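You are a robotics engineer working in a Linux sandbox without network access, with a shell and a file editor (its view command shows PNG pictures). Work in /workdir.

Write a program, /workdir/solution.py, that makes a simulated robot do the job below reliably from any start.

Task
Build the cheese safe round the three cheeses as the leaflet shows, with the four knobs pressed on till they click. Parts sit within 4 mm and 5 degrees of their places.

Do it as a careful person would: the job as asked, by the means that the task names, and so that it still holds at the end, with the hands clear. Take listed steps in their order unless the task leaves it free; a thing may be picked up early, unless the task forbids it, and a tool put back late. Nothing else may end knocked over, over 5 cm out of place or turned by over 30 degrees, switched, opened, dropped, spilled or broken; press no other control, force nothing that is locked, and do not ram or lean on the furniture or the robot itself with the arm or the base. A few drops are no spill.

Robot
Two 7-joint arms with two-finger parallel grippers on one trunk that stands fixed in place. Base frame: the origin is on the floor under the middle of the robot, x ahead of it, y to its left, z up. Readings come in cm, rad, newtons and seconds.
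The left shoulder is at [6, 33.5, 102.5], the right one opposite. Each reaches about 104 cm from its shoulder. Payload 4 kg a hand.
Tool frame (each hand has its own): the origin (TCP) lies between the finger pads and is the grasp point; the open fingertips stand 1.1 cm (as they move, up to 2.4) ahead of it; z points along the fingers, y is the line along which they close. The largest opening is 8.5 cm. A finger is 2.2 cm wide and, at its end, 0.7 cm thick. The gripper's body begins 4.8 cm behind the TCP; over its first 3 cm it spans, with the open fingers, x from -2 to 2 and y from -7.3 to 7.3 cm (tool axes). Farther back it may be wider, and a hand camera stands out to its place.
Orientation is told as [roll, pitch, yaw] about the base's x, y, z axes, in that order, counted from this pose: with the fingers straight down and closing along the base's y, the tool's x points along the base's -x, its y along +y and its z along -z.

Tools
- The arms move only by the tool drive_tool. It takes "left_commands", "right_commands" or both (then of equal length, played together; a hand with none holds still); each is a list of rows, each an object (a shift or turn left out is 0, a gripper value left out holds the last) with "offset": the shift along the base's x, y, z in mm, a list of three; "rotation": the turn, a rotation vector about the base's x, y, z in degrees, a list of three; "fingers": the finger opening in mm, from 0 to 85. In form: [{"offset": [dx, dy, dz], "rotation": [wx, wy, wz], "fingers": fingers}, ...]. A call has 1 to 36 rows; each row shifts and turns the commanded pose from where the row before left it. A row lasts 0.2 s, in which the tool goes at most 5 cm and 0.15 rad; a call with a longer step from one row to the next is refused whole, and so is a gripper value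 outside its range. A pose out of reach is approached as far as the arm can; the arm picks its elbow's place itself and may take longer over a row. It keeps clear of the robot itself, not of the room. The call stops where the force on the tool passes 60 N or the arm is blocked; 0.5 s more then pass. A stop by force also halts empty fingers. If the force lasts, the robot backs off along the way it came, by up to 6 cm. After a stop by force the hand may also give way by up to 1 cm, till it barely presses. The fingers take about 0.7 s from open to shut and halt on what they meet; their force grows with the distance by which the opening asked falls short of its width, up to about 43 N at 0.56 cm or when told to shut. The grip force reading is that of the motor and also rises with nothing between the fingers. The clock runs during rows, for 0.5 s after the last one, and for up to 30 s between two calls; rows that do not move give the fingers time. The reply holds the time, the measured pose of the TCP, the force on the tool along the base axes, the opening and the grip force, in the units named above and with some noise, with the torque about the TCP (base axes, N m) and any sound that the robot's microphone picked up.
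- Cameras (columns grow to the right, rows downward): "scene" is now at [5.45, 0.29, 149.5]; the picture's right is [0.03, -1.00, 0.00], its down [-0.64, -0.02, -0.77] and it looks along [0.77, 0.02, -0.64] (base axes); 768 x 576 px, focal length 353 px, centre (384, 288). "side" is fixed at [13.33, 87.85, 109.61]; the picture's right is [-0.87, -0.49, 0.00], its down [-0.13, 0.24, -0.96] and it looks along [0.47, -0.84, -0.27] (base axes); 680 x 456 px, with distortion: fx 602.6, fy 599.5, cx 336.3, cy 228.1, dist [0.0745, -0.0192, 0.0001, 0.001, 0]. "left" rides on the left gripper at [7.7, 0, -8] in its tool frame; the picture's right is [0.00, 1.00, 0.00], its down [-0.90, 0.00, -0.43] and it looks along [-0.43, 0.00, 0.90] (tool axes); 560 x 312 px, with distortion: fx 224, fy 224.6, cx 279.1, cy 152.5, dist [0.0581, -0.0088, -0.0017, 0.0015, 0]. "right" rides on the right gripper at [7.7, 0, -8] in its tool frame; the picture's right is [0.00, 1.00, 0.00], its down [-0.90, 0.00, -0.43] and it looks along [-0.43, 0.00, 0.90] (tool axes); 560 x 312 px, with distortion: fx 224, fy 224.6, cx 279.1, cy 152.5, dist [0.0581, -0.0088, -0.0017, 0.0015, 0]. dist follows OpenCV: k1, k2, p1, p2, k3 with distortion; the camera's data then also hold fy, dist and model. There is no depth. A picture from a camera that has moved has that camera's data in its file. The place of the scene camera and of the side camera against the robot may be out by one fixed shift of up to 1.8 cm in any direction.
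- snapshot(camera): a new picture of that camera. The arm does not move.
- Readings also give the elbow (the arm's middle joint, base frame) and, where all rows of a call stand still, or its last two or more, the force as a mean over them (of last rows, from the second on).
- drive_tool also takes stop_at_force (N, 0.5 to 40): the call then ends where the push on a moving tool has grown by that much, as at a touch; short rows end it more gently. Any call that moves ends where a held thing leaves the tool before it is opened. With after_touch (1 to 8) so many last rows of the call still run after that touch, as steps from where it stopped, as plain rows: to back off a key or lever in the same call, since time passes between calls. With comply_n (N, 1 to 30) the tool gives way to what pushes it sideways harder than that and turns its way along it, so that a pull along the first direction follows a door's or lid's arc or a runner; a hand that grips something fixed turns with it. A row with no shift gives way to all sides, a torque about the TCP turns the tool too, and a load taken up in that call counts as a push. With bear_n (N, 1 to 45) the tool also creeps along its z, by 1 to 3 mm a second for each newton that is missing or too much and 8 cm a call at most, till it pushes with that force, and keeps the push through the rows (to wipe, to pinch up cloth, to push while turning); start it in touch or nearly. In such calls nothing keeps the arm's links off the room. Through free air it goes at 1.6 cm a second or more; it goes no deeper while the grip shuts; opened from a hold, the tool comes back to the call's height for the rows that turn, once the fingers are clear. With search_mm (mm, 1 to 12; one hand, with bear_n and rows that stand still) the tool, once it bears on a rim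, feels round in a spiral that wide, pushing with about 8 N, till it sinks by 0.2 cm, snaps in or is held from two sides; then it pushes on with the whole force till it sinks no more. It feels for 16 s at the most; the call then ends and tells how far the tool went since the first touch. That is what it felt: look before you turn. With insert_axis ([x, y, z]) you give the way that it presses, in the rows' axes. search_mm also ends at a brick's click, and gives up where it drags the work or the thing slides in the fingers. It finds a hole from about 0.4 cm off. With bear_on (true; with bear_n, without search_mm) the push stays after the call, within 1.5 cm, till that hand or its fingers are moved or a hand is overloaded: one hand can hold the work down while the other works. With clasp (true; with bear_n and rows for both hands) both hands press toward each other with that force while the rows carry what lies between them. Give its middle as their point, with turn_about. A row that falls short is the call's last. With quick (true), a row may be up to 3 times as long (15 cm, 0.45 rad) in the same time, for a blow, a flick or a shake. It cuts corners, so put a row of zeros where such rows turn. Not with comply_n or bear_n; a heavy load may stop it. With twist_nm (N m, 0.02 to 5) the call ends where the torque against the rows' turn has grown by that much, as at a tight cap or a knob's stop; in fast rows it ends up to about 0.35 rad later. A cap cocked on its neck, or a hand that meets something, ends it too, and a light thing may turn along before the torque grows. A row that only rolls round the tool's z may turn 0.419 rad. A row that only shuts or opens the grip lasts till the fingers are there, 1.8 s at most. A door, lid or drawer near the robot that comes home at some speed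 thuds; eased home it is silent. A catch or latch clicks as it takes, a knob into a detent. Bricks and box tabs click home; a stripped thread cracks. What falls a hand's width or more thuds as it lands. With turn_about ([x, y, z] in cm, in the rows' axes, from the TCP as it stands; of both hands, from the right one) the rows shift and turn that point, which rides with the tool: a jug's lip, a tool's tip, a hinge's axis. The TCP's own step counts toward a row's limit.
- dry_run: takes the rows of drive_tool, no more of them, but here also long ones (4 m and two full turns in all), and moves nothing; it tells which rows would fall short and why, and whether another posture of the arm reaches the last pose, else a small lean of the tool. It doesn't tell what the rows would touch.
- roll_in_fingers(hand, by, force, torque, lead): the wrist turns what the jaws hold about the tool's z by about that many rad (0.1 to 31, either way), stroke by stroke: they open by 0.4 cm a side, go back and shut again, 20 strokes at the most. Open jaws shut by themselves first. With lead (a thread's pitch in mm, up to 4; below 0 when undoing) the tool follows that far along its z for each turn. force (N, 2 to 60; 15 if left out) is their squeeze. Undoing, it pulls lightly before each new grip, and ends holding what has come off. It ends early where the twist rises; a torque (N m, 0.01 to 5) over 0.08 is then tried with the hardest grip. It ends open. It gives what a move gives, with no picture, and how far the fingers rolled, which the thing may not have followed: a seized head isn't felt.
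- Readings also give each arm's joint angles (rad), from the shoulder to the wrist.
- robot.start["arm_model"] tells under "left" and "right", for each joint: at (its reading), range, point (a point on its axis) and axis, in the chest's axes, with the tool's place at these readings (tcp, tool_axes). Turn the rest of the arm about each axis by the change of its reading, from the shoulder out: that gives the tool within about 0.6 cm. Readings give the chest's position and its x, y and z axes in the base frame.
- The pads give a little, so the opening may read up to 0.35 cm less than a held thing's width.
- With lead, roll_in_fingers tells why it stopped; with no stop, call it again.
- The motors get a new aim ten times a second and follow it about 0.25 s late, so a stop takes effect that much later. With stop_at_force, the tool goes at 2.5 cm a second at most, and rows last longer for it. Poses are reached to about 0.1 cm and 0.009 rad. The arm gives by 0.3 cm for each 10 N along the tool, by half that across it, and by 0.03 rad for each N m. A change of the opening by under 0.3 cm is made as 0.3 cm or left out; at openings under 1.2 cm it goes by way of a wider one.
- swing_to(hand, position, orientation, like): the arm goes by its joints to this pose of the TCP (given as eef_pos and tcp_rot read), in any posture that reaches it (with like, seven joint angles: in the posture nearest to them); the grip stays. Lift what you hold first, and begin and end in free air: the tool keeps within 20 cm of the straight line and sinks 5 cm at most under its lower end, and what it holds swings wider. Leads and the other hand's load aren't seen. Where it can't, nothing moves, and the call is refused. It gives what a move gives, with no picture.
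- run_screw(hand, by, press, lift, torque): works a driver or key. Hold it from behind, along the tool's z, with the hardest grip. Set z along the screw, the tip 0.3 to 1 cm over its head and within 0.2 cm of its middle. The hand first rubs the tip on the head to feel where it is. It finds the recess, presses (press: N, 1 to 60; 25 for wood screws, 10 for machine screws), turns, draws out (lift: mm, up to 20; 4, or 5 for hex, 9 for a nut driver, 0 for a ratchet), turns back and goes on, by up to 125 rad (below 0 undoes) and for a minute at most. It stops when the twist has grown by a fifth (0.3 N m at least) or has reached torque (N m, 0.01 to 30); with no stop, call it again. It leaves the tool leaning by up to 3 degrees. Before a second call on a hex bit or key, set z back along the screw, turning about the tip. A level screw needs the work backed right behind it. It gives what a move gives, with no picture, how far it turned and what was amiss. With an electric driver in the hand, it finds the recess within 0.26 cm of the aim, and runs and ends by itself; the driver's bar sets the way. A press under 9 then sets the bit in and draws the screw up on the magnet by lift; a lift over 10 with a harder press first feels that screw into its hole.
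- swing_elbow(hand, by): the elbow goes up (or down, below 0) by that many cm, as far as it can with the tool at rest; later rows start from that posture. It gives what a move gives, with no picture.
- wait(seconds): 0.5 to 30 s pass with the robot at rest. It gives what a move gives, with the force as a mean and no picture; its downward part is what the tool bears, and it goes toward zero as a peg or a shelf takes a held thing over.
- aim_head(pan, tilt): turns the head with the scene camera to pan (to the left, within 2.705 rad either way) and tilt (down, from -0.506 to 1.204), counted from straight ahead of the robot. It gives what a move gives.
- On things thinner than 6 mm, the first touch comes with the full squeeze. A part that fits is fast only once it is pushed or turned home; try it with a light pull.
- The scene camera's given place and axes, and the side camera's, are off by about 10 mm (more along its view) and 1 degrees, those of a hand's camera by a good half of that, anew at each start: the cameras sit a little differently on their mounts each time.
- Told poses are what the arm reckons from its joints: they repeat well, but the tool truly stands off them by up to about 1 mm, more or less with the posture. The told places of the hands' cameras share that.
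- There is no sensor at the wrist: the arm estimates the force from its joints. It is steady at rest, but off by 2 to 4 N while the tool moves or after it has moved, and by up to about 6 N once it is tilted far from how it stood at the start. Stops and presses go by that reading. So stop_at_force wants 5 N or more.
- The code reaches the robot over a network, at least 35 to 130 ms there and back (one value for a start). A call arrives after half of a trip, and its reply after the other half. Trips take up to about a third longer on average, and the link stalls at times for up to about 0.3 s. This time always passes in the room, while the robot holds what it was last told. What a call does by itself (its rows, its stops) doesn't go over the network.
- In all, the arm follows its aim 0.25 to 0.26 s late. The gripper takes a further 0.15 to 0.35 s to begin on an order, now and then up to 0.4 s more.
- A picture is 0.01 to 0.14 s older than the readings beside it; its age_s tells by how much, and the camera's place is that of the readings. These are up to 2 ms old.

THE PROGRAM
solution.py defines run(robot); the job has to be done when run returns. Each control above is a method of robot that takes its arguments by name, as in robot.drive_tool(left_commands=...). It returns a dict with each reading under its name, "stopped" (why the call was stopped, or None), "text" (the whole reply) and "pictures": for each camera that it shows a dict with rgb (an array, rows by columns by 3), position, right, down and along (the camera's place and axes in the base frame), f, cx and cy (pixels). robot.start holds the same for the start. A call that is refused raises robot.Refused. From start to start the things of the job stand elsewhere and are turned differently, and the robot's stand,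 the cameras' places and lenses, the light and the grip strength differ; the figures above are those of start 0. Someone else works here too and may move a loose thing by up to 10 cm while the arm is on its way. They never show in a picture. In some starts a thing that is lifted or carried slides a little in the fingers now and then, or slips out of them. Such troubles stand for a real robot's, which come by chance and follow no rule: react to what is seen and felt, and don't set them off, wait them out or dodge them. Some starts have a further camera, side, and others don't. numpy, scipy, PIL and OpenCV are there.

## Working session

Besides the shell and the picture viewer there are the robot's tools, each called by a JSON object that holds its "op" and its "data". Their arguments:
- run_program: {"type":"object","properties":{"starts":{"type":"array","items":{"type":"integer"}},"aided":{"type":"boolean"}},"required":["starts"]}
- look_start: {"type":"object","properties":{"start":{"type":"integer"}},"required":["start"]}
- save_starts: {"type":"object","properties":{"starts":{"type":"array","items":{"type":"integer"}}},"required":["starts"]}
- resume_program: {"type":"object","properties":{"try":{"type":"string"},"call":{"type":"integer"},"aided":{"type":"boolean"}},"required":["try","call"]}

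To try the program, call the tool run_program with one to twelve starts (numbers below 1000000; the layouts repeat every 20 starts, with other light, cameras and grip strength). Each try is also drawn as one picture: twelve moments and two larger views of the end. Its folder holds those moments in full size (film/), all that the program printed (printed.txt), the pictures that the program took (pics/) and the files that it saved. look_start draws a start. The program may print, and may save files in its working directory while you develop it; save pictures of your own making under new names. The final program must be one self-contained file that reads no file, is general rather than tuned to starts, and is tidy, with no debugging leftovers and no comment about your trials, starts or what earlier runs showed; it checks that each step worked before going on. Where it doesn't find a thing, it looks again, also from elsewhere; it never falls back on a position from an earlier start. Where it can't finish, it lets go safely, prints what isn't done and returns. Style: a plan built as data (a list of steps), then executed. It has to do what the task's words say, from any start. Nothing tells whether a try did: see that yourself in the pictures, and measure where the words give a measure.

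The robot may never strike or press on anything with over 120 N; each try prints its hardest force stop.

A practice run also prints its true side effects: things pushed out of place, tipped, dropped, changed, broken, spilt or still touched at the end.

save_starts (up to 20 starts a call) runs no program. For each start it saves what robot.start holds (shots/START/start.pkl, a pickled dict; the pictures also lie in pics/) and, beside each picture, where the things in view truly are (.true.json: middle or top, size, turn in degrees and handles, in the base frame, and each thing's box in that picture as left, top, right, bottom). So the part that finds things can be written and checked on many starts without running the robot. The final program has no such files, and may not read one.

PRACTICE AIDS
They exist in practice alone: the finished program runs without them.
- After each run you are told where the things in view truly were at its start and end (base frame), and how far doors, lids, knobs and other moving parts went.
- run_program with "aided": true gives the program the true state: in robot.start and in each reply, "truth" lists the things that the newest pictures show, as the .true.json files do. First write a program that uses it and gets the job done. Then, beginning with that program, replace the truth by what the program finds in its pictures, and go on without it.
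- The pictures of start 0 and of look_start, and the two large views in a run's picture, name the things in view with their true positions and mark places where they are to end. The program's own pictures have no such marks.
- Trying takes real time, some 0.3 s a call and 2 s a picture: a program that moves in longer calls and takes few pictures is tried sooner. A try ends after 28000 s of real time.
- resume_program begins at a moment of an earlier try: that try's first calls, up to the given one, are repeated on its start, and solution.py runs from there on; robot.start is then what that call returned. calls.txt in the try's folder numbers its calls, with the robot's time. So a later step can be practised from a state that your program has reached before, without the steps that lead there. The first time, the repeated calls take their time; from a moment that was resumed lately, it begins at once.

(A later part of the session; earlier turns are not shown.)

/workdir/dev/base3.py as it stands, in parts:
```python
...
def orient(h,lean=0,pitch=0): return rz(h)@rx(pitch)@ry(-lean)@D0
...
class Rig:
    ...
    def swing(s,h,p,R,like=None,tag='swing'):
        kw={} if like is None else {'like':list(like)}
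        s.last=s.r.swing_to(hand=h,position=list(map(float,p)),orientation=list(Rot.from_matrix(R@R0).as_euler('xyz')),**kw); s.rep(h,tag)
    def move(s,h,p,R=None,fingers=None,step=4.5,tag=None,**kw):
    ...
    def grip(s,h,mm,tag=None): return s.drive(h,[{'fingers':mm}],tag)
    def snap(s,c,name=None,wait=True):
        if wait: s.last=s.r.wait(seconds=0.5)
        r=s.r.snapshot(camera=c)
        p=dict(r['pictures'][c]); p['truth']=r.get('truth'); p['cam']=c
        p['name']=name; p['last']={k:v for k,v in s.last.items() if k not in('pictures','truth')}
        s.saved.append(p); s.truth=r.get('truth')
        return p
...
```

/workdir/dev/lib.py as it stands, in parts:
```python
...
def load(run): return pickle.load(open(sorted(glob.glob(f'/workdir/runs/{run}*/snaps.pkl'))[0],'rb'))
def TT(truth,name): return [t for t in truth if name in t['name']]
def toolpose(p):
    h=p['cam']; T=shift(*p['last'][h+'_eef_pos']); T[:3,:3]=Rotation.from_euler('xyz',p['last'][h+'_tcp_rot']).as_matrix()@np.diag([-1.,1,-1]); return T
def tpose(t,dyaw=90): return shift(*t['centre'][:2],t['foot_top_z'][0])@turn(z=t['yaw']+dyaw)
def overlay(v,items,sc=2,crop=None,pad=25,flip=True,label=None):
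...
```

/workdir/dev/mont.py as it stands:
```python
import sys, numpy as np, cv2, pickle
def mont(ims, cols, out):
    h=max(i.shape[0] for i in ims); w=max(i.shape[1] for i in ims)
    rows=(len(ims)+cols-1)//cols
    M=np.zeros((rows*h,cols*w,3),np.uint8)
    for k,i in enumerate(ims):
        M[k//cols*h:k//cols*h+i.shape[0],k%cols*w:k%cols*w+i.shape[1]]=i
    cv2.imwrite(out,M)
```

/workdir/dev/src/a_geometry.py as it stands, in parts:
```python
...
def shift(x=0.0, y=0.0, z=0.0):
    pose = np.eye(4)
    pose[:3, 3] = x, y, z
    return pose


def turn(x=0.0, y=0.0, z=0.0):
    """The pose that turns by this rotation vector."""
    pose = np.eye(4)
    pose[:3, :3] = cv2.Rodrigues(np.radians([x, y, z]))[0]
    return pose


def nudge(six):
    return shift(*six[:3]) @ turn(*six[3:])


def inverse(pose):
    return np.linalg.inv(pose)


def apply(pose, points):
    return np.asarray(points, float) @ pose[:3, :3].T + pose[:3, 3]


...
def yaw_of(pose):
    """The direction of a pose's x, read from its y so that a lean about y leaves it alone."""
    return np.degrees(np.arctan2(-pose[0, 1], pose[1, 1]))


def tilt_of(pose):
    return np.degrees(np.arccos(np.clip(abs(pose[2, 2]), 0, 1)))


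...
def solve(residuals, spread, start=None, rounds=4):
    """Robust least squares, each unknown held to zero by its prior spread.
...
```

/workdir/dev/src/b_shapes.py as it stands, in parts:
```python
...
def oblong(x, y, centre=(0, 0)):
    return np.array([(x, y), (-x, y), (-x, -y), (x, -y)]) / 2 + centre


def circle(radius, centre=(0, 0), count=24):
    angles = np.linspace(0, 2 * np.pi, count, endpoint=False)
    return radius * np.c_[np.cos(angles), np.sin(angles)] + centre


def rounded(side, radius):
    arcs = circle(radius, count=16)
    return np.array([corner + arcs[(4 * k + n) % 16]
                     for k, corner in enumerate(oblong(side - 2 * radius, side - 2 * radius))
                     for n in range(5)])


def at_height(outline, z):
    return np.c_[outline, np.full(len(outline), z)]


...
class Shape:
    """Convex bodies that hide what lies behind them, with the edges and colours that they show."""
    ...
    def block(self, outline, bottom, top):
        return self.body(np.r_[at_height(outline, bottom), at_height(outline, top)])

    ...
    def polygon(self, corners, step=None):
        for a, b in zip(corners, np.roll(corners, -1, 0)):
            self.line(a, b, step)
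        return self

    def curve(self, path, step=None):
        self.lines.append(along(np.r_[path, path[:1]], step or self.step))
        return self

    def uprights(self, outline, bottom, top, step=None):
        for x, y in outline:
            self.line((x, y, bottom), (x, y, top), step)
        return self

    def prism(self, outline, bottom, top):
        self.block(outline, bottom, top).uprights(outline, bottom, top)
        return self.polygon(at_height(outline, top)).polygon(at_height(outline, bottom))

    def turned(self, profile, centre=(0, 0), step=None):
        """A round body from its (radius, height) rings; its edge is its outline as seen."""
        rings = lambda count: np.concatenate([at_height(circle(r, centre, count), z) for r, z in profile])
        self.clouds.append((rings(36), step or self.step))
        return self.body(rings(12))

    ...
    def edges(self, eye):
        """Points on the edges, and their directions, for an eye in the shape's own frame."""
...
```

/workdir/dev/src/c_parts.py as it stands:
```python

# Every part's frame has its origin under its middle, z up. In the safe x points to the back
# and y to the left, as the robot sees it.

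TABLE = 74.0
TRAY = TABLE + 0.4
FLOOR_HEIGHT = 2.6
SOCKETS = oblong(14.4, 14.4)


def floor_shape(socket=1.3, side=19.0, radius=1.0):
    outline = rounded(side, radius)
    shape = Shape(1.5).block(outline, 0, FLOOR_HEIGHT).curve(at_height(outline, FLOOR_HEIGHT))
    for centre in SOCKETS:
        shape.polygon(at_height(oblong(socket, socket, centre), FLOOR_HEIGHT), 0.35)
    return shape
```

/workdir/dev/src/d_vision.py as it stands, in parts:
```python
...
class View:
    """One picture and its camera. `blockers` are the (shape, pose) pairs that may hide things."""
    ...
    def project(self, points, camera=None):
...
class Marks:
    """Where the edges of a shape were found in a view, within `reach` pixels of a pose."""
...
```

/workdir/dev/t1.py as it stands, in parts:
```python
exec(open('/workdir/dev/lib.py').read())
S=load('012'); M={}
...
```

View /workdir/view/a.png

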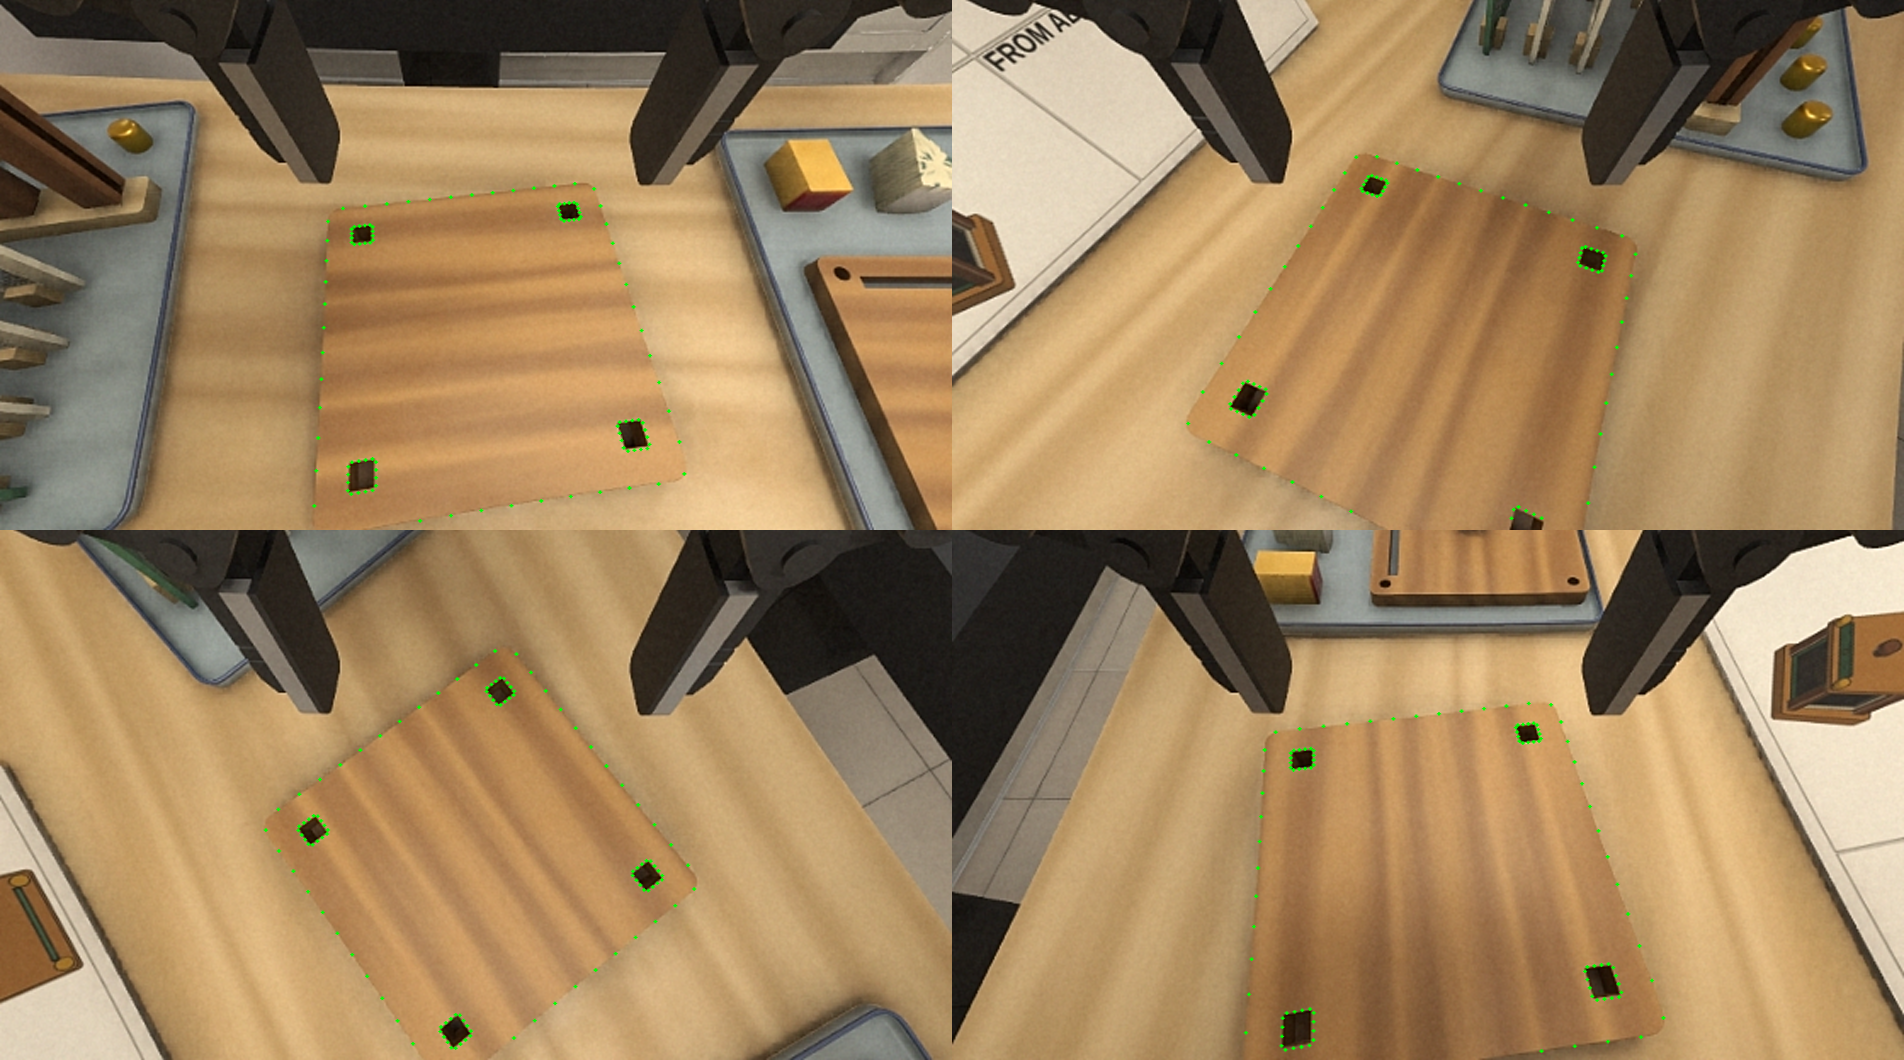

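```bash
cd /workdir; cat >> dev/src/c_parts.py <<'EOF'

def post_shape(side=2.2, groove=0.7, depth=0.55, top=11.7, pin=0.55, radius=0.4, neck=13.5, tip=0.15, end=14.1, tenon=1.2, foot=1.7):
    h, g, d = side / 2, groove / 2, side / 2 - depth
    outline = np.array([(h, h), (-h, h), (-h, g), (-d, g), (-d, -g), (-h, -g), (-h, -h),
                        (-g, -h), (-g, -d), (g, -d), (g, -h), (h, -h)])
    shape = Shape(0.4).block(oblong(side, side), foot, top).polygon(at_height(outline, top))
    shape.uprights([c for c in outline if abs(c).max() == h], foot, top, 0.8)
    shape.polygon(at_height(oblong(side, side), foot))
    return shape.turned([(radius, top), (radius, neck), (tip, end)], (pin, pin), 0.3)


def panel_shape(thick=0.5, width=13.2, height=9.8):
    return Shape(0.5).prism(oblong(thick, width), 0, height)


def knob_shape(radius=1.05, height=2.0, fillet=0.4, low=0.1):
    arc = [(radius - fillet * (1 - np.cos(a)), height - fillet * (1 - np.sin(a))) for a in np.linspace(0, np.pi / 2, 5)]
    return Shape(0.25).turned([(radius - low, 0), (radius, low)] + arc)


def roof_shape(side=18.2, corner=0.8, thick=1.2, at=7.75, hole=0.55, slot=0.8, length=13.4, front=7.2, radius=1.45, height=4.2, fillet=0.6, waist=2.0):
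    outline = rounded(side, corner)
    shape = Shape(0.8).block(outline, 0, thick).curve(at_height(outline, thick))
    for centre in oblong(2 * at, 2 * at):
        shape.curve(at_height(circle(hole, centre), thick), 0.3)
    shape.polygon(at_height(oblong(slot, length, (-front, 0)), thick))
    arc = [(radius - fillet * (1 - np.cos(a)), height - fillet * (1 - np.sin(a))) for a in np.linspace(0, np.pi / 2, 5)]
    return shape.turned([(radius - 0.3, waist), (radius, waist + 0.3)] + arc, step=0.4)


def wedge_shape(length=5.2, width=3.6, height=3.2, tip=0.6, bulge=0.3):
    outline = np.array([(-length / 2, tip / 2), (-length / 2, -tip / 2)] +
                       [(length / 2 - bulge * s * s, s * width / 2) for s in np.linspace(-1, 1, 5)])
    shape = Shape(0.35).block(outline, 0, height).uprights(outline[[0, 1, 2, -1]], 0, height)
    return shape.polygon(at_height(outline, height)).polygon(at_height(outline, 0))


def gouda_shape(length=4.6, width=2.8, height=2.6):
    return Shape(0.35).prism(oblong(length, width), 0, height)

EOF
cat > dev/dims.py <<'EOF'
exec(open('/workdir/dev/lib.py').read())
import inspect
from scipy.spatial import cKDTree
def fitdims(views,make,poses,names,base={},dof=[.3,.3,.1,1,1,2],sig=0.2,block=lambda k,poses,sh:[]):
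    d={k:v.default for k,v in inspect.signature(make).parameters.items()}; d.update(base); poses=list(poses); n=len(names); sh=np.zeros((len(views),3))
    for it,reach in enumerate((4,3,3,2,2,2)):
        shape=make(**d); obs=[]
        for j,v in enumerate(views):
            for k,T in enumerate(poses):
                keep=v.blockers; v.blockers=keep+[(shape,shift(*sh[j])@U) for i,U in enumerate(poses) if i!=k]
                m=Marks(v,shape,shift(*sh[j])@T,reach); v.blockers=keep
                if len(m.places): obs.append((j,k,m))
        cache={}
        def res(x):
            key=tuple(x[:n])
            if key not in cache:
                s=make(**{**d,**{a:d[a]+x[i] for i,a in enumerate(names)}}); L=[]
                for j,k,m in obs:
                    P,D=s.edges(apply(inverse(poses[k]),views[j].eye)); i=cKDTree(P).query(m.points)[1]
                    L.append(P[i]+D[i]*((m.points-P[i])*D[i]).sum(1)[:,None])
                cache[key]=L
            out=[]
            for (j,k,m),P in zip(obs,cache[key]):
                T=shift(*(sh[j]+x[n+6*len(poses)+3*j:][:3]))@poses[k]@nudge(x[n+6*k:][:6])
                out.append(((views[j].project(apply(T,P))*m.normals).sum(1)-m.places)/.5)
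            return np.concatenate(out)
        x,left=solve(res,[sig]*n+list(dof)*len(poses)+[.01]*3*len(views))
        for i,a in enumerate(names): d[a]+=x[i]
        poses=[T@nudge(x[n+6*k:][:6]) for k,T in enumerate(poses)]; sh+=x[n+6*len(poses):].reshape(-1,3)
    print({a:'%.3f+-%.3f'%(d[a],left[i]) for i,a in enumerate(names)},'med px %.2f'%(np.median(abs(res(x)))*.5))
    for T in poses: print('   ',T[:3,3],'%.1f'%yaw_of(T),'%.1f'%tilt_of(T))
    return make(**d),poses,sh
EOF
cat > dev/t2.py <<'EOF'
exec(open('/workdir/dev/dims.py').read())
S=load('012'); M=pickle.load(open('dev/mount31.pkl','rb')); T=S[0]['truth']
V=lambda ks:[View(S[k],M[S[k]['cam']]) for k in ks]
posts=sorted(TT(T,'post'),key=lambda t:-t['centre'][1])
ims=[]
vs=V([13,14,15,16,17,18,19,20]); P=[shift(*t['centre'][:2],74.4)@turn(z=t['yaw']) for t in posts]
s,P,sh=fitdims(vs,post_shape,P,['side','groove','depth','top','pin','radius','neck','tip','end'],dof=[.3,.3,0,1,1,2])
for j in (1,3,5): ims.append(overlay(vs[j],[(s,shift(*sh[j])@p) for p in P[:2]],4,(150,150)))
vs=V([13,15,20,21,22,24]); s,P,sh=fitdims(vs,panel_shape,[tpose(t) for t in TT(T,'panel')],['thick','width','height'],dof=[.3,.3,0,0,2,2])
s,P,sh=fitdims(V([15,17,20,21,22,24]),panel_shape,[tpose(t)@shift(-.35)@turn(y=3) for t in TT(T,'door')],['thick','width','height'],{'height':13.4},dof=[.3,.3,0,0,2,2])
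vs=V([13,15,16,17,18]); s,P,sh=fitdims(vs,knob_shape,[tpose(t) for t in TT(T,'knob')],['radius','height','fillet'],dof=[.3,.3,0,0,0,0])
vs=V(range(39,45)); s,P,sh=fitdims(vs,roof_shape,[tpose(t) for t in TT(T,'roof')],['side','corner','thick','at','hole','slot','length','front','radius','height','fillet','waist'],dof=[.3,.3,0,0,0,2])
ims.append(overlay(vs[4],[(s,shift(*sh[4])@P[0])],2,(300,300)))
vs=V(range(45,57))
s,P,sh=fitdims(vs,knob_shape,[tpose(t) for t in TT(T,'camembert')],['radius','height','fillet','low'],{'radius':2.7,'height':2.6},dof=[.3,.3,0,0,0,0])
s,P,sh=fitdims(vs,gouda_shape,[tpose(t,0) for t in TT(T,'gouda')],['length','width','height'],dof=[.3,.3,0,0,0,2])
ims.append(overlay(vs[10],[(s,shift(*sh[10])@P[0])],4,(150,150)))
s,P,sh=fitdims(vs,wedge_shape,[tpose(t,0) for t in TT(T,'wedge')],['length','width','height','tip','bulge'],dof=[.3,.3,0,0,0,2])
ims.append(overlay(vs[4],[(s,shift(*sh[4])@P[0])],4,(150,150)))
mont(ims,3,'view/a.png')
EOF
time python3 dev/t2.py
```

```text
{'side': '2.177+-0.003', 'groove': '0.672+-0.006', 'depth': '0.597+-0.005', 'top': '11.721+-0.005', 'pin': '0.599+-0.003', 'radius': '0.395+-0.002', 'neck': '13.698+-0.009', 'tip': '0.220+-0.008', 'end': '14.062+-0.009'} med px 0.21
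    [ 43.85  -21.042  74.4  ] -78.3 0.2
    [ 44.911 -26.147  74.4  ] 11.5 0.2
    [ 45.969 -31.252  74.4  ] -78.3 0.1
    [ 47.016 -36.385  74.4  ] 12.1 0.2
{'thick': '0.480+-0.003', 'width': '13.245+-0.010', 'height': '9.798+-0.012'} med px 0.14
    [ 51.39  -27.457  74.4  ] 11.6 0.2
    [ 55.324 -26.656  74.4  ] 11.6 0.3
    [ 59.29  -25.837  74.4  ] 11.6 0.1
{'thick': '0.475+-0.005', 'width': '13.238+-0.009', 'height': '13.424+-0.009'} med px 0.13
    [ 63.166 -25.036  74.395] 11.6 3.0
{'radius': '0.942+-0.005', 'height': '1.662+-0.011', 'fillet': '-0.091+-0.007'} med px 0.13
    [ 37.782 -22.286  74.4  ] 12.0 0.0
    [ 38.829 -27.377  74.4  ] 12.0 0.0
    [ 39.875 -32.487  74.4  ] 12.0 0.0
{'side': '18.185+-0.011', 'corner': '0.825+-0.039', 'thick': '1.196+-0.011', 'at': '7.800+-0.006', 'hole': '0.479+-0.004', 'slot': '0.829+-0.007', 'length': '13.604+-0.029', 'front': '7.204+-0.006', 'radius': '1.494+-0.005', 'height': '4.113+-0.063', 'fillet': '0.324+-0.091', 'waist': '2.082+-0.028'} med px 0.11
    [56.744 36.85  74.4  ] 0.6 0.0
{'radius': '2.683+-0.003', 'height': '2.545+-0.009', 'fillet': '0.184+-0.014', 'low': '0.060+-0.010'} med px 0.26
    [40.981 43.961 74.4  ] 91.0 0.0
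{'length': '4.585+-0.005', 'width': '2.789+-0.004', 'height': '2.581+-0.006'} med px 0.18
    [41.125 29.235 74.4  ] 0.6 0.0
{'length': '5.179+-0.007', 'width': '3.539+-0.006', 'height': '3.180+-0.006', 'tip': '0.422+-0.008', 'bulge': '0.228+-0.007'} med px 0.19
    [41.065 36.154 74.4  ] 0.6 0.0
real	0m3.968s
user	0m6.631s
sys	0m0.092s
```

View /workdir/view/a.png

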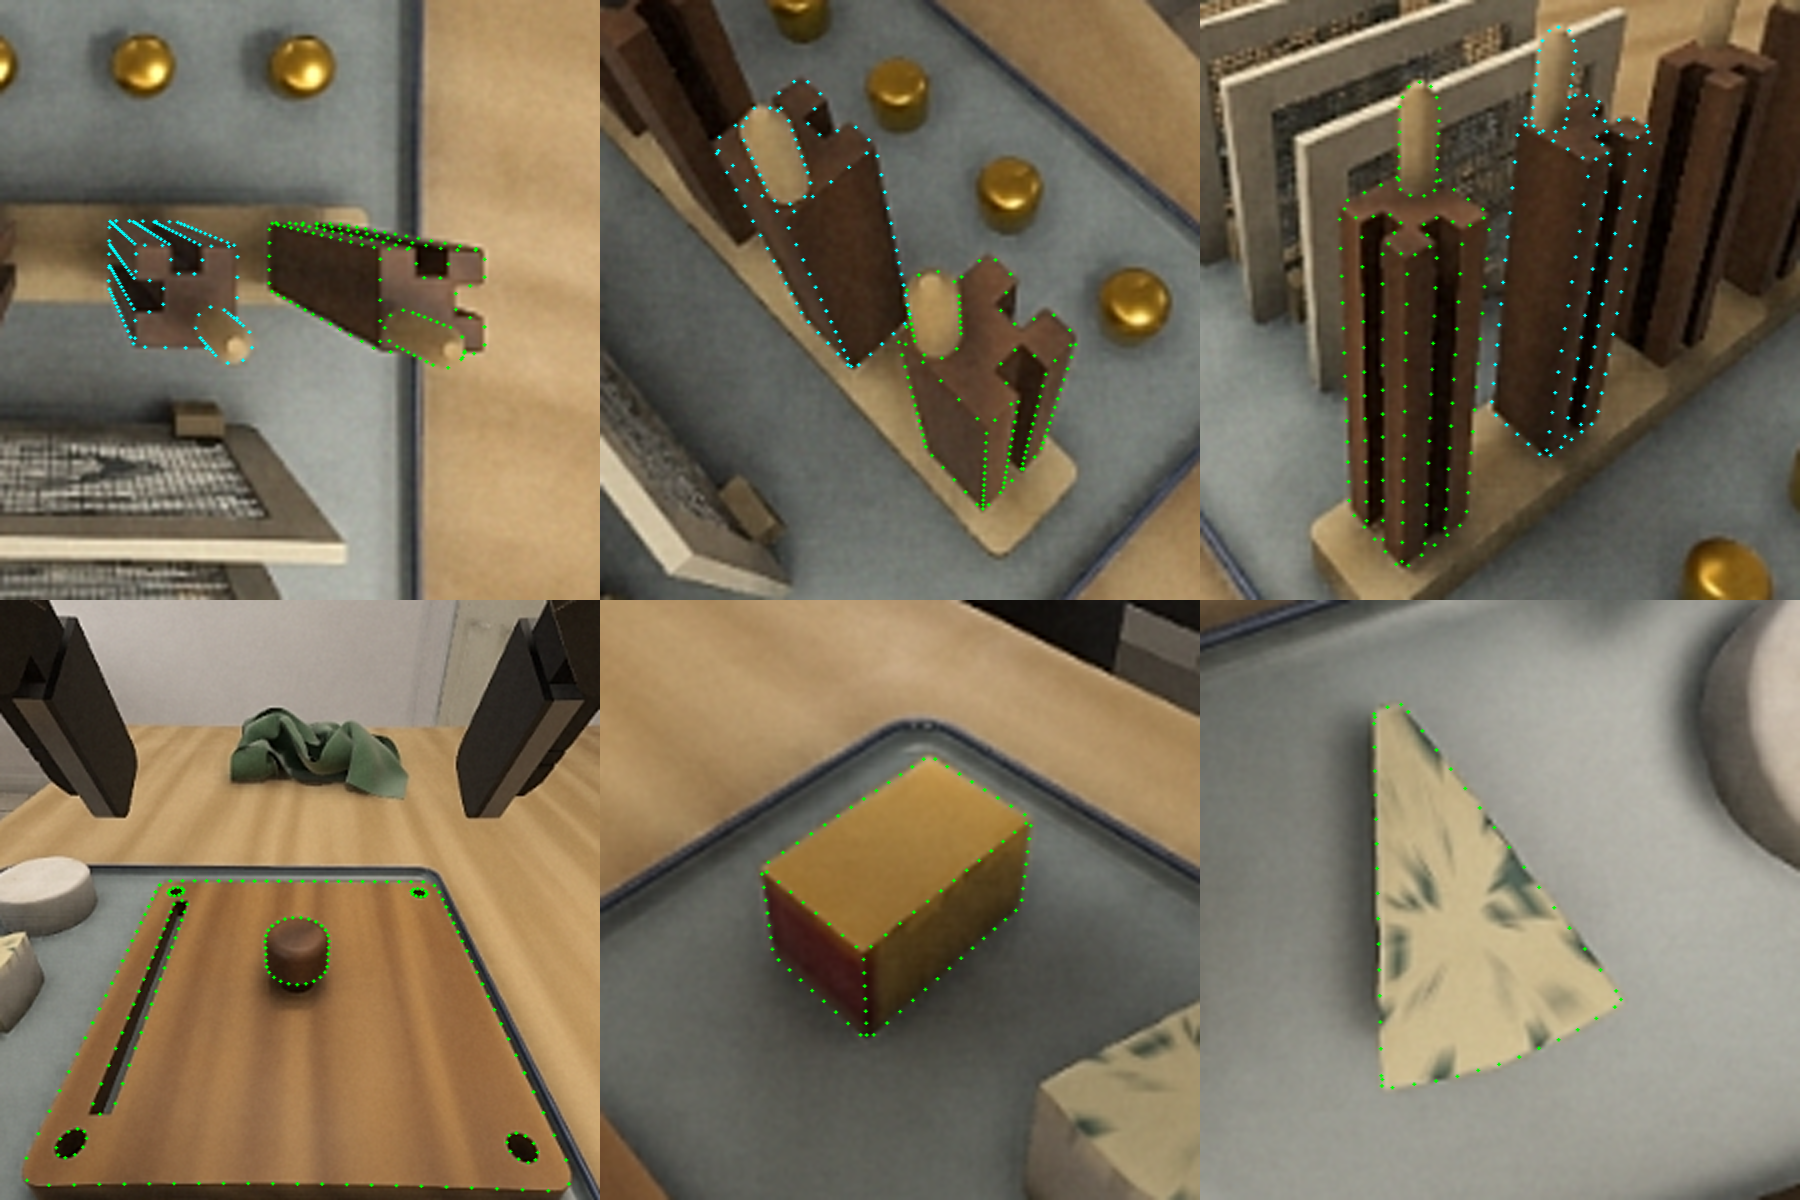

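```bash
cd /workdir
cat > dev/e9.py <<'EOF'
CAM=np.array([7.7,0,-8])
def job(g,robot):
    for h,s in (('left',1),('right',-1)):
        g.swing(h,[38,s*42,108],orient(0),[0,0.3,0,1.5,0,1.35,0])
    g.move('right',[50,-8,100],orient(0))
    R=orient(-90,80); g.move('left',[48,30,104],orient(-90,40)); g.move('left',[50,12,100],R,tag='l')
    for hd,w in ((0,85),(45,85),(90,85),(90,40),(90,22),(90,5),(130,22),(-50,22),(-90,22)):
        g.move('right',[50,-8,100],orient(hd),fingers=w); g.grip('right',w); g.snap('left','gripper')
EOF
cat dev/base3.py dev/e9.py > solution.py
cat > dev/t3.py <<'EOF'
exec(open('/workdir/dev/dims.py').read())
S=load('012'); M=pickle.load(open('dev/mount31.pkl','rb')); T=S[0]['truth']
V=lambda ks:[View(S[k],M[S[k]['cam']]) for k in ks]
vs=V([13,15,16,17,18]); s,P,sh=fitdims(vs,knob_shape,[tpose(t) for t in TT(T,'knob')],['fillet','low'],{'fillet':.5},dof=[.3,.3,0,0,0,0],sig=.05)
ims=[overlay(vs[3],[(s,p) for p in P],4,(235,130))]
vs=V([25,26]); P=[tpose(t) for t in TT(S[26]['truth'],'knob')]; P=[fit(vs[1:],s,p,[.3,.3,0,0,0,0]).pose for p in P]
ims.append(overlay(vs[1],[(s,p) for p in P],4,(235,130)))
def tip(w): return np.sqrt(5.7**2-(w/2-.5)**2)-3.3
for k in (1,10,27,35):
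    p=S[k]; w=p['last'][p['cam']+'_width']; s=Shape(.3)
    for sg in (1,-1): s.prism(oblong(2.2,.7,(0,sg*(w/2+.35))),tip(w)-3.75,tip(w))
    ims.append(overlay(V([k])[0],[(s,toolpose(p))],2.5,(376,170,280,227),label=w))
mont(ims,2,'view/a.png')
EOF
python3 dev/t3.py
```

```text
{'fillet': '0.554+-0.020', 'low': '0.251+-0.019'} med px 0.20
    [ 37.76  -22.317  74.4  ] 12.0 0.0
    [ 38.812 -27.411  74.4  ] 12.0 0.0
    [ 39.867 -32.515  74.4  ] 12.0 0.0
```

View /workdir/view/a.png

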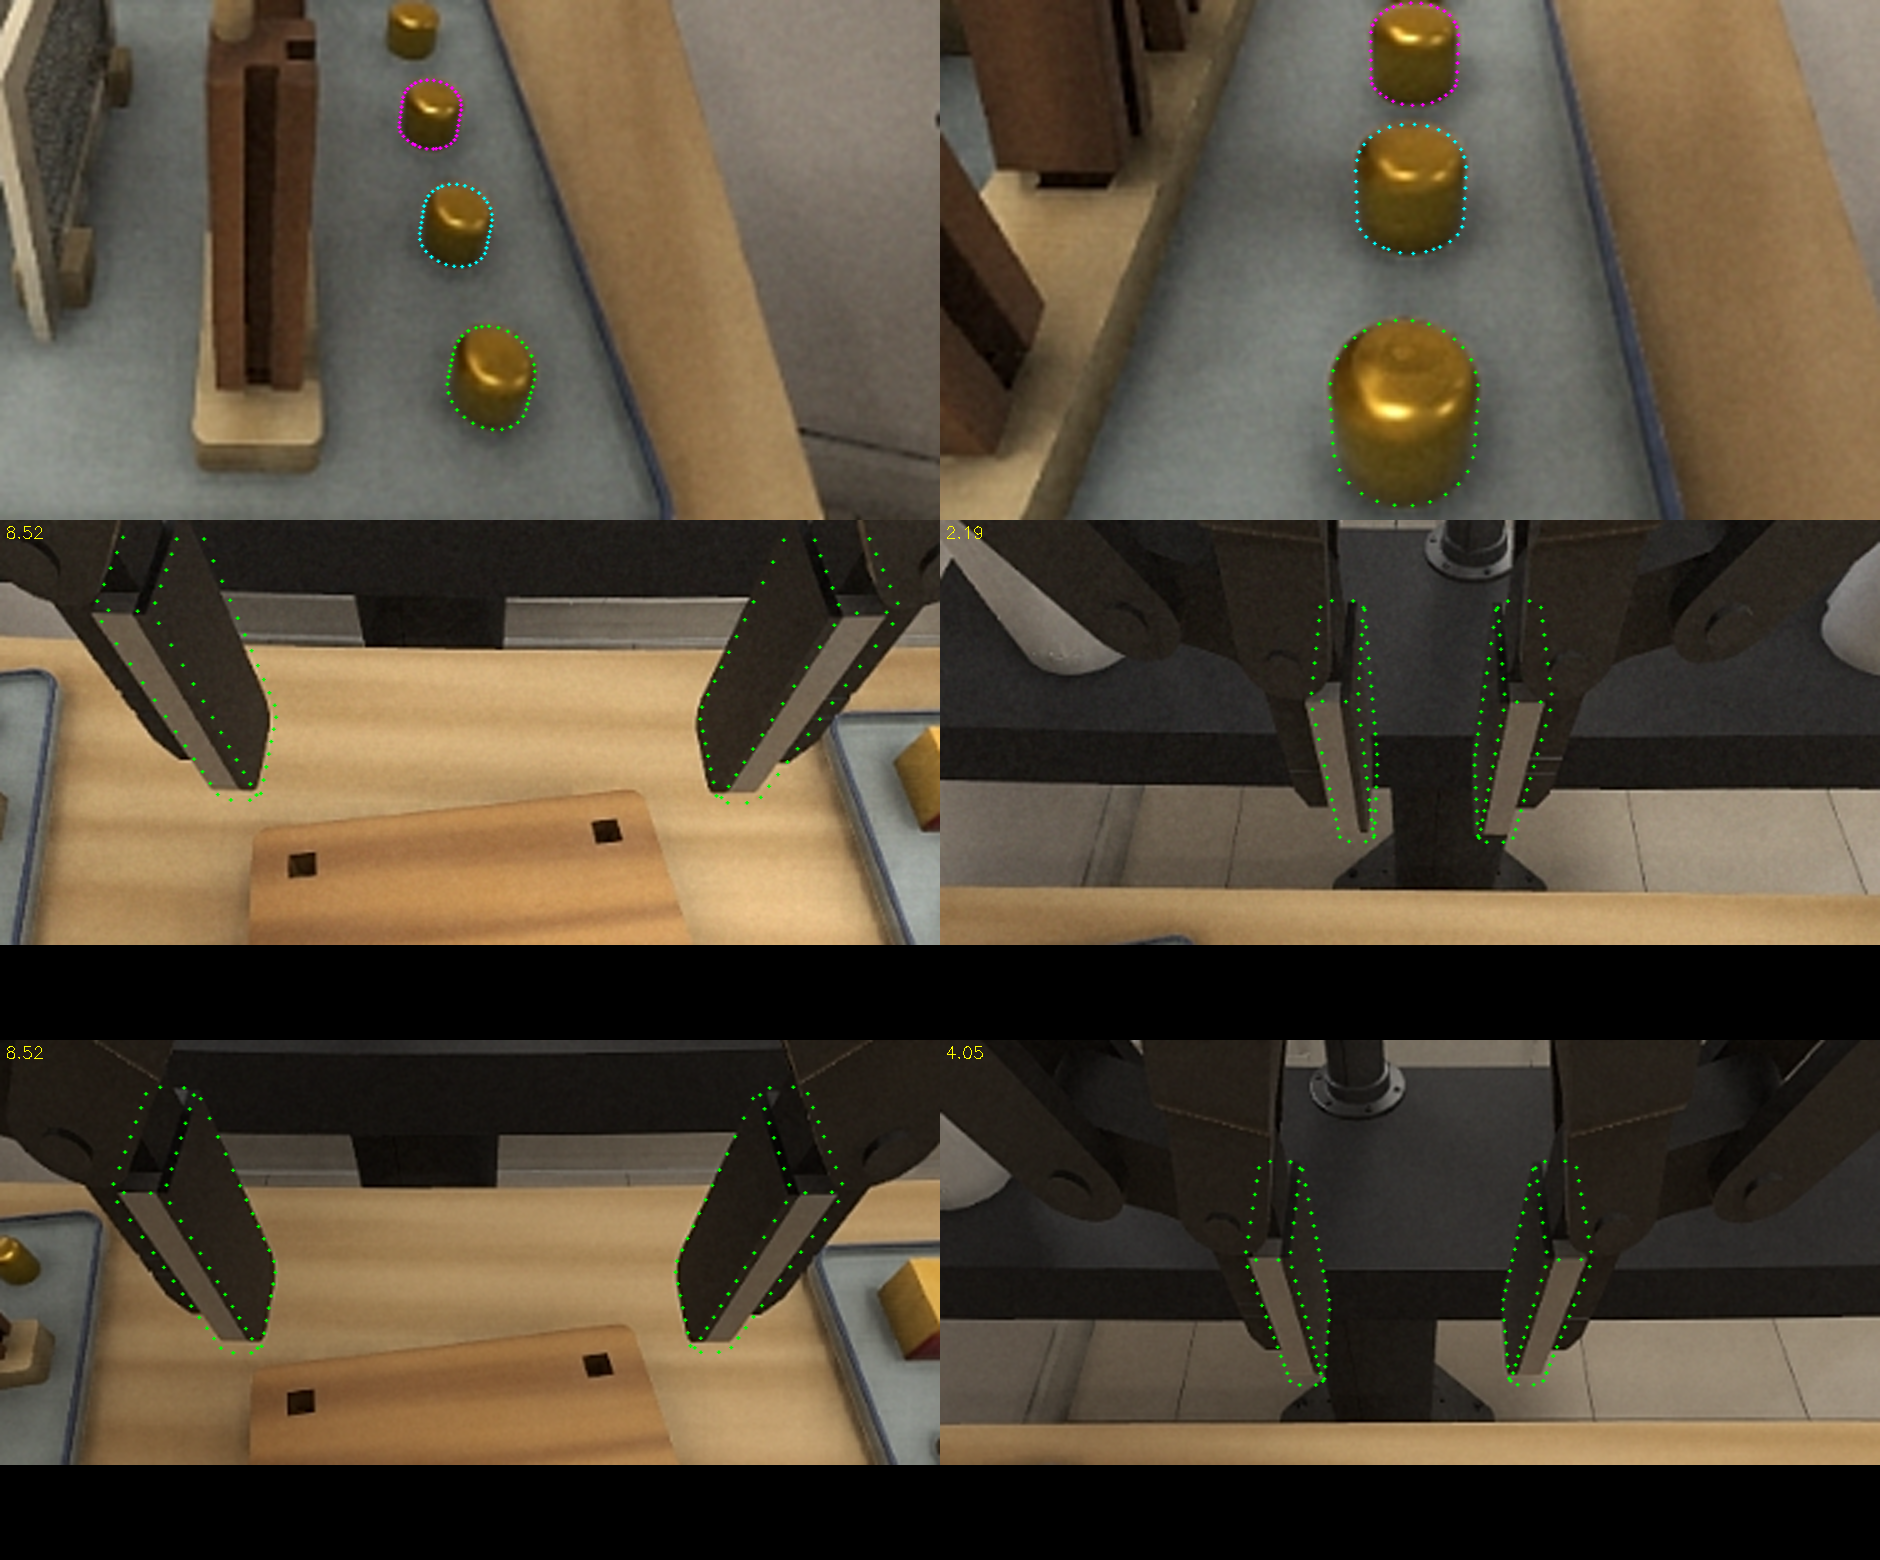

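{"op": "run_program", "data": {"starts": [31]}}

```text
start 31: the program ran to its end; ended at 59 s after 41 calls; force stops 0; side effects: none; picture: runs/013_start31/film.png
truly, at the start (base frame, cm): cheese safe floor middle [53.2, 5.3, 75.3], turned -82.0 degrees; grooved post middle [43.8, -21.0, 81.4], turned -78.0 degrees; grooved post middle [44.9, -26.1, 81.4], turned 12.0 degrees; grooved post middle [46.0, -31.2, 81.4], turned -78.0 degrees; grooved post middle [47.0, -36.3, 81.4], turned 12.0 degrees; gauze panel middle [51.4, -27.4, 79.3], turned -78.0 degrees; gauze panel middle [55.3, -26.6, 79.3], turned -78.0 degrees; gauze panel middle [59.2, -25.8, 79.3], turned -78.0 degrees; sliding gauze door middle [63.4, -24.9, 81.1], turned -78.0 degrees; small camembert middle [41.0, 44.0, 75.7], turned 1.0 degrees; blue cheese wedge middle [41.1, 36.2, 76.0], turned 1.0 degrees; waxed gouda block middle [41.2, 29.3, 75.7], turned 1.0 degrees; cheese safe roof middle [56.8, 36.9, 76.5], turned -89.0 degrees; brass knob middle [37.8, -22.3, 75.4], turned -78.0 degrees; brass knob middle [38.8, -27.3, 75.4], turned -78.0 degrees; brass knob middle [39.9, -32.4, 75.4], turned -78.0 degrees
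truly, at the end (base frame, cm): cheese safe floor middle [53.2, 5.3, 75.3], turned -82.0 degrees; grooved post middle [43.8, -21.0, 81.4], turned -78.0 degrees; grooved post middle [44.9, -26.1, 81.4], turned 12.0 degrees; grooved post middle [46.0, -31.2, 81.4], turned -78.0 degrees; grooved post middle [47.0, -36.3, 81.4], turned 12.0 degrees; gauze panel middle [51.4, -27.4, 79.3], turned -78.0 degrees; gauze panel middle [55.3, -26.6, 79.3], turned -78.0 degrees; gauze panel middle [59.2, -25.8, 79.3], turned -78.0 degrees; sliding gauze door middle [63.4, -24.9, 81.1], turned -78.0 degrees; small camembert middle [41.0, 44.0, 75.7], turned 1.0 degrees; blue cheese wedge middle [41.1, 36.2, 76.0], turned 1.0 degrees; waxed gouda block middle [41.2, 29.3, 75.7], turned 1.0 degrees; cheese safe roof middle [56.8, 36.9, 76.5], turned -89.0 degrees; brass knob middle [37.8, -22.3, 75.4], turned -78.0 degrees; brass knob middle [38.8, -27.3, 75.4], turned -78.0 degrees; brass knob middle [39.9, -32.4, 75.4], turned -78.0 degrees
```

```bash
cd /workdir; cat > dev/t4.py <<'EOF'
exec(open('/workdir/dev/lib.py').read())
S=load('013'); M=pickle.load(open('dev/mount31.pkl','rb'))
ims=[]
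for k in (0,2,3,4,7,8):
    p=S[k]; v=View(p,M['left']); q=dict(p); q['cam']='right'; T=toolpose(q)
    im=cv2.resize(p['rgb'][:,:,::-1],None,fx=3,fy=3,interpolation=cv2.INTER_CUBIC); im=(255*(im/255.)**.6).astype(np.uint8)
    for a in range(-10,13,2):
        for z in range(-14,4,2):
            P=[a,0,z] if k in (0,) else [7.7 if z<-5 and k in(2,3) else 0,a,z]
            u=(v.project(apply(T,[P]))[0]+.5)*3
            cv2.circle(im,tuple(u.astype(int).tolist()),4 if a==0 or z==0 else 2,(0,0,255) if a==0 or z==0 else (0,255,0),-1)
    ims.append(im[::-1,::-1][:760,440:1240].copy() if k not in (2,3) else im[::-1,::-1][:760,400:1280].copy())
mont(ims[:4],2,'view/a.png')
EOF
python3 dev/t4.py
```

```text
(no output)
```

View /workdir/view/a.png

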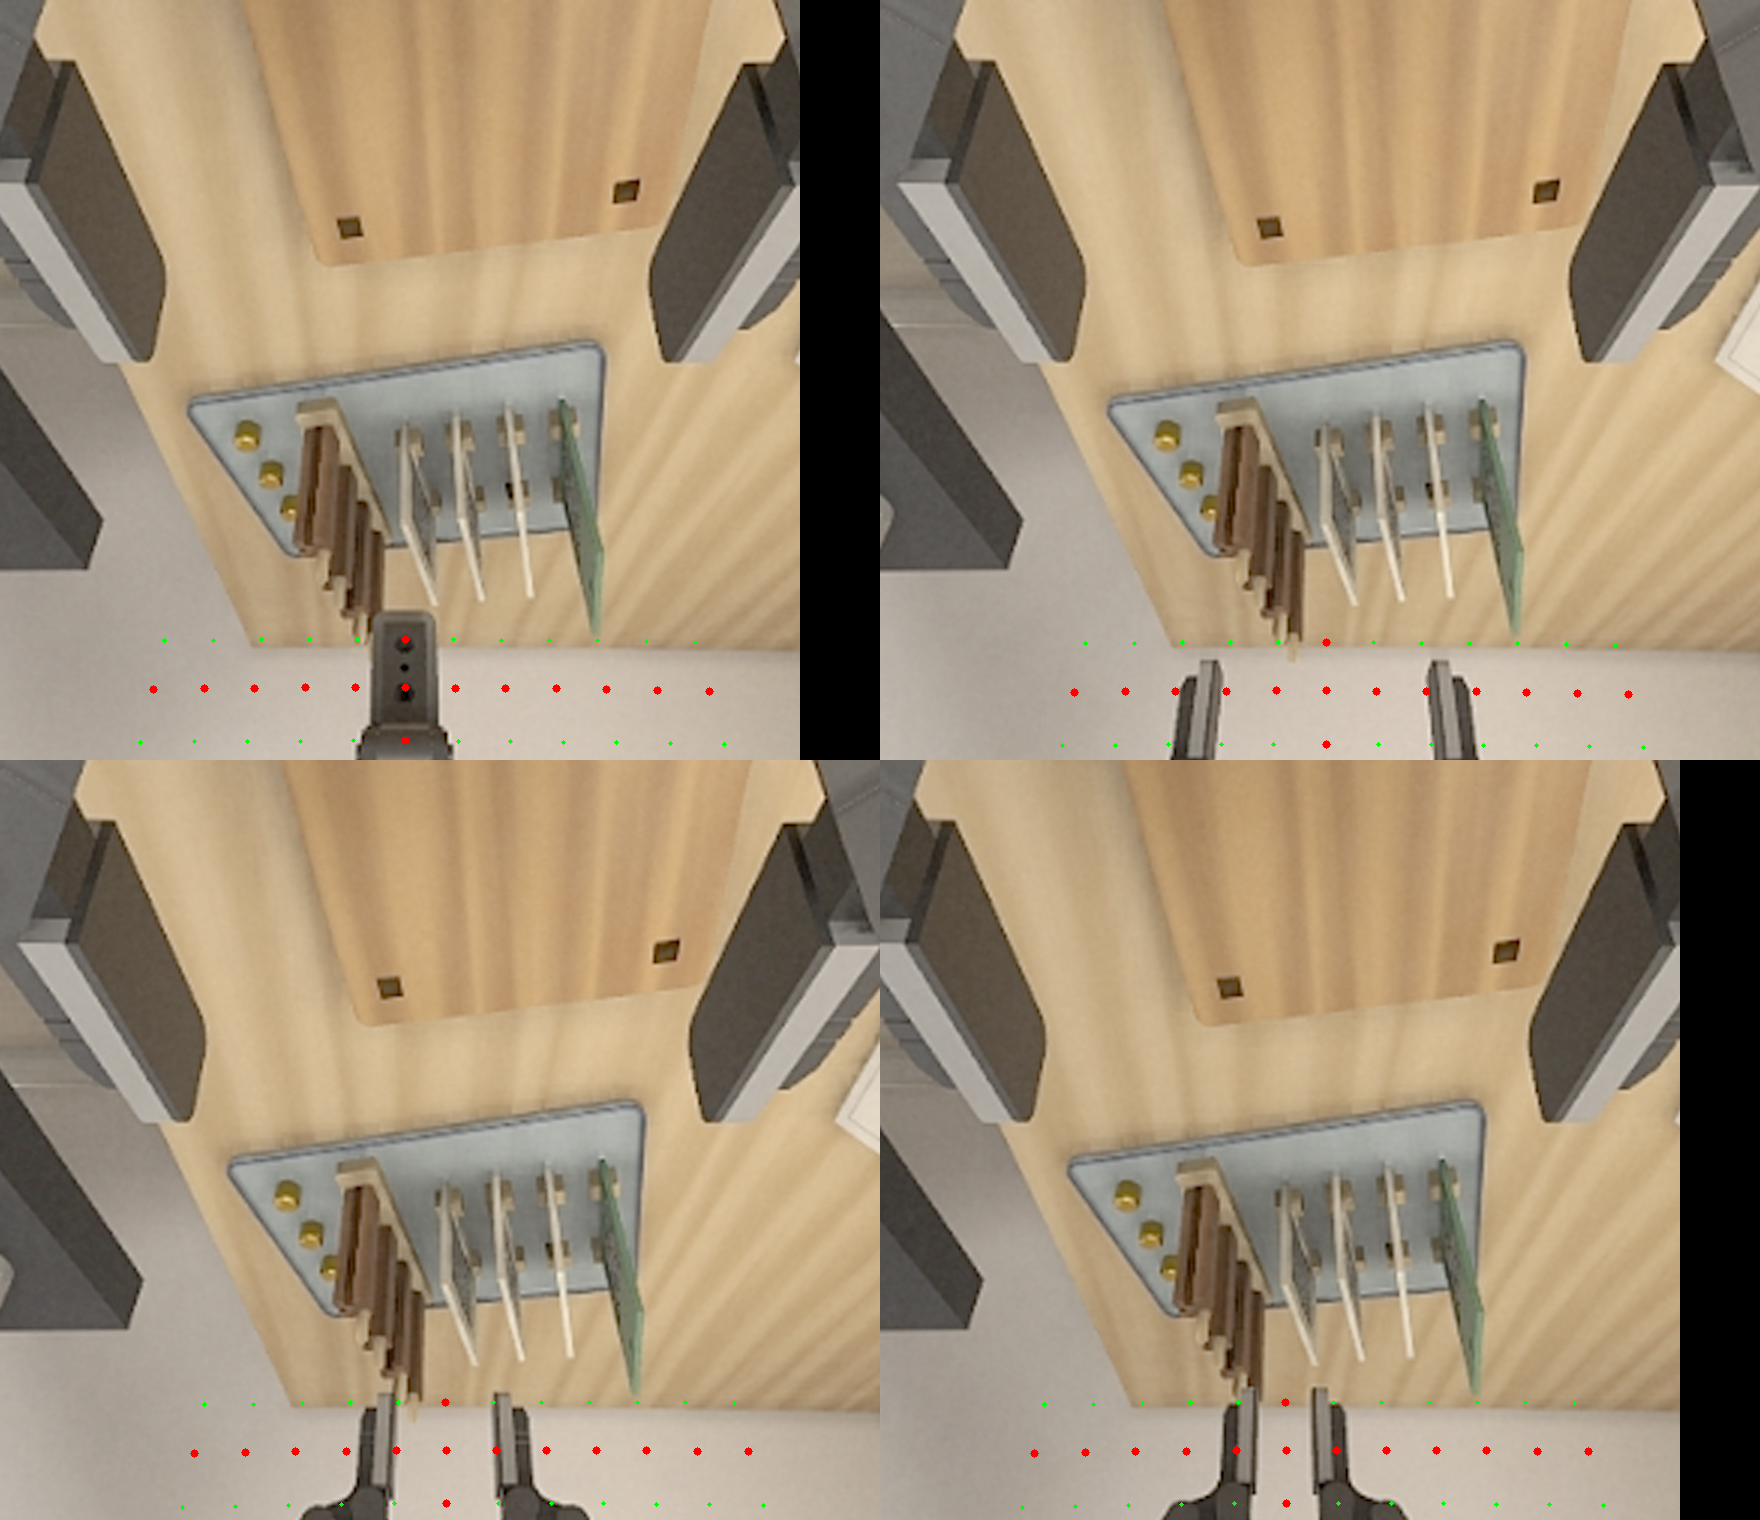

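```bash
cd /workdir; cat > dev/e9.py <<'EOF'
def job(g,robot):
    for h,s in (('left',1),('right',-1)):
        g.swing(h,[38,s*42,108],orient(0),[0,0.3,0,1.5,0,1.35,0])
    g.move('right',[48,-6,100],orient(0))
    R=orient(-90,88); g.move('left',[48,30,104],orient(-90,40)); g.move('left',[48,17,108],R,tag='l')
    for hd,w in ((0,22),(90,22),(90,85),(-90,40)):
        g.move('right',[48,-6,93],orient(hd),fingers=w); g.grip('right',w); g.snap('left','gripper')
EOF
cat dev/base3.py dev/e9.py > solution.py
```

```text
(no output)
```

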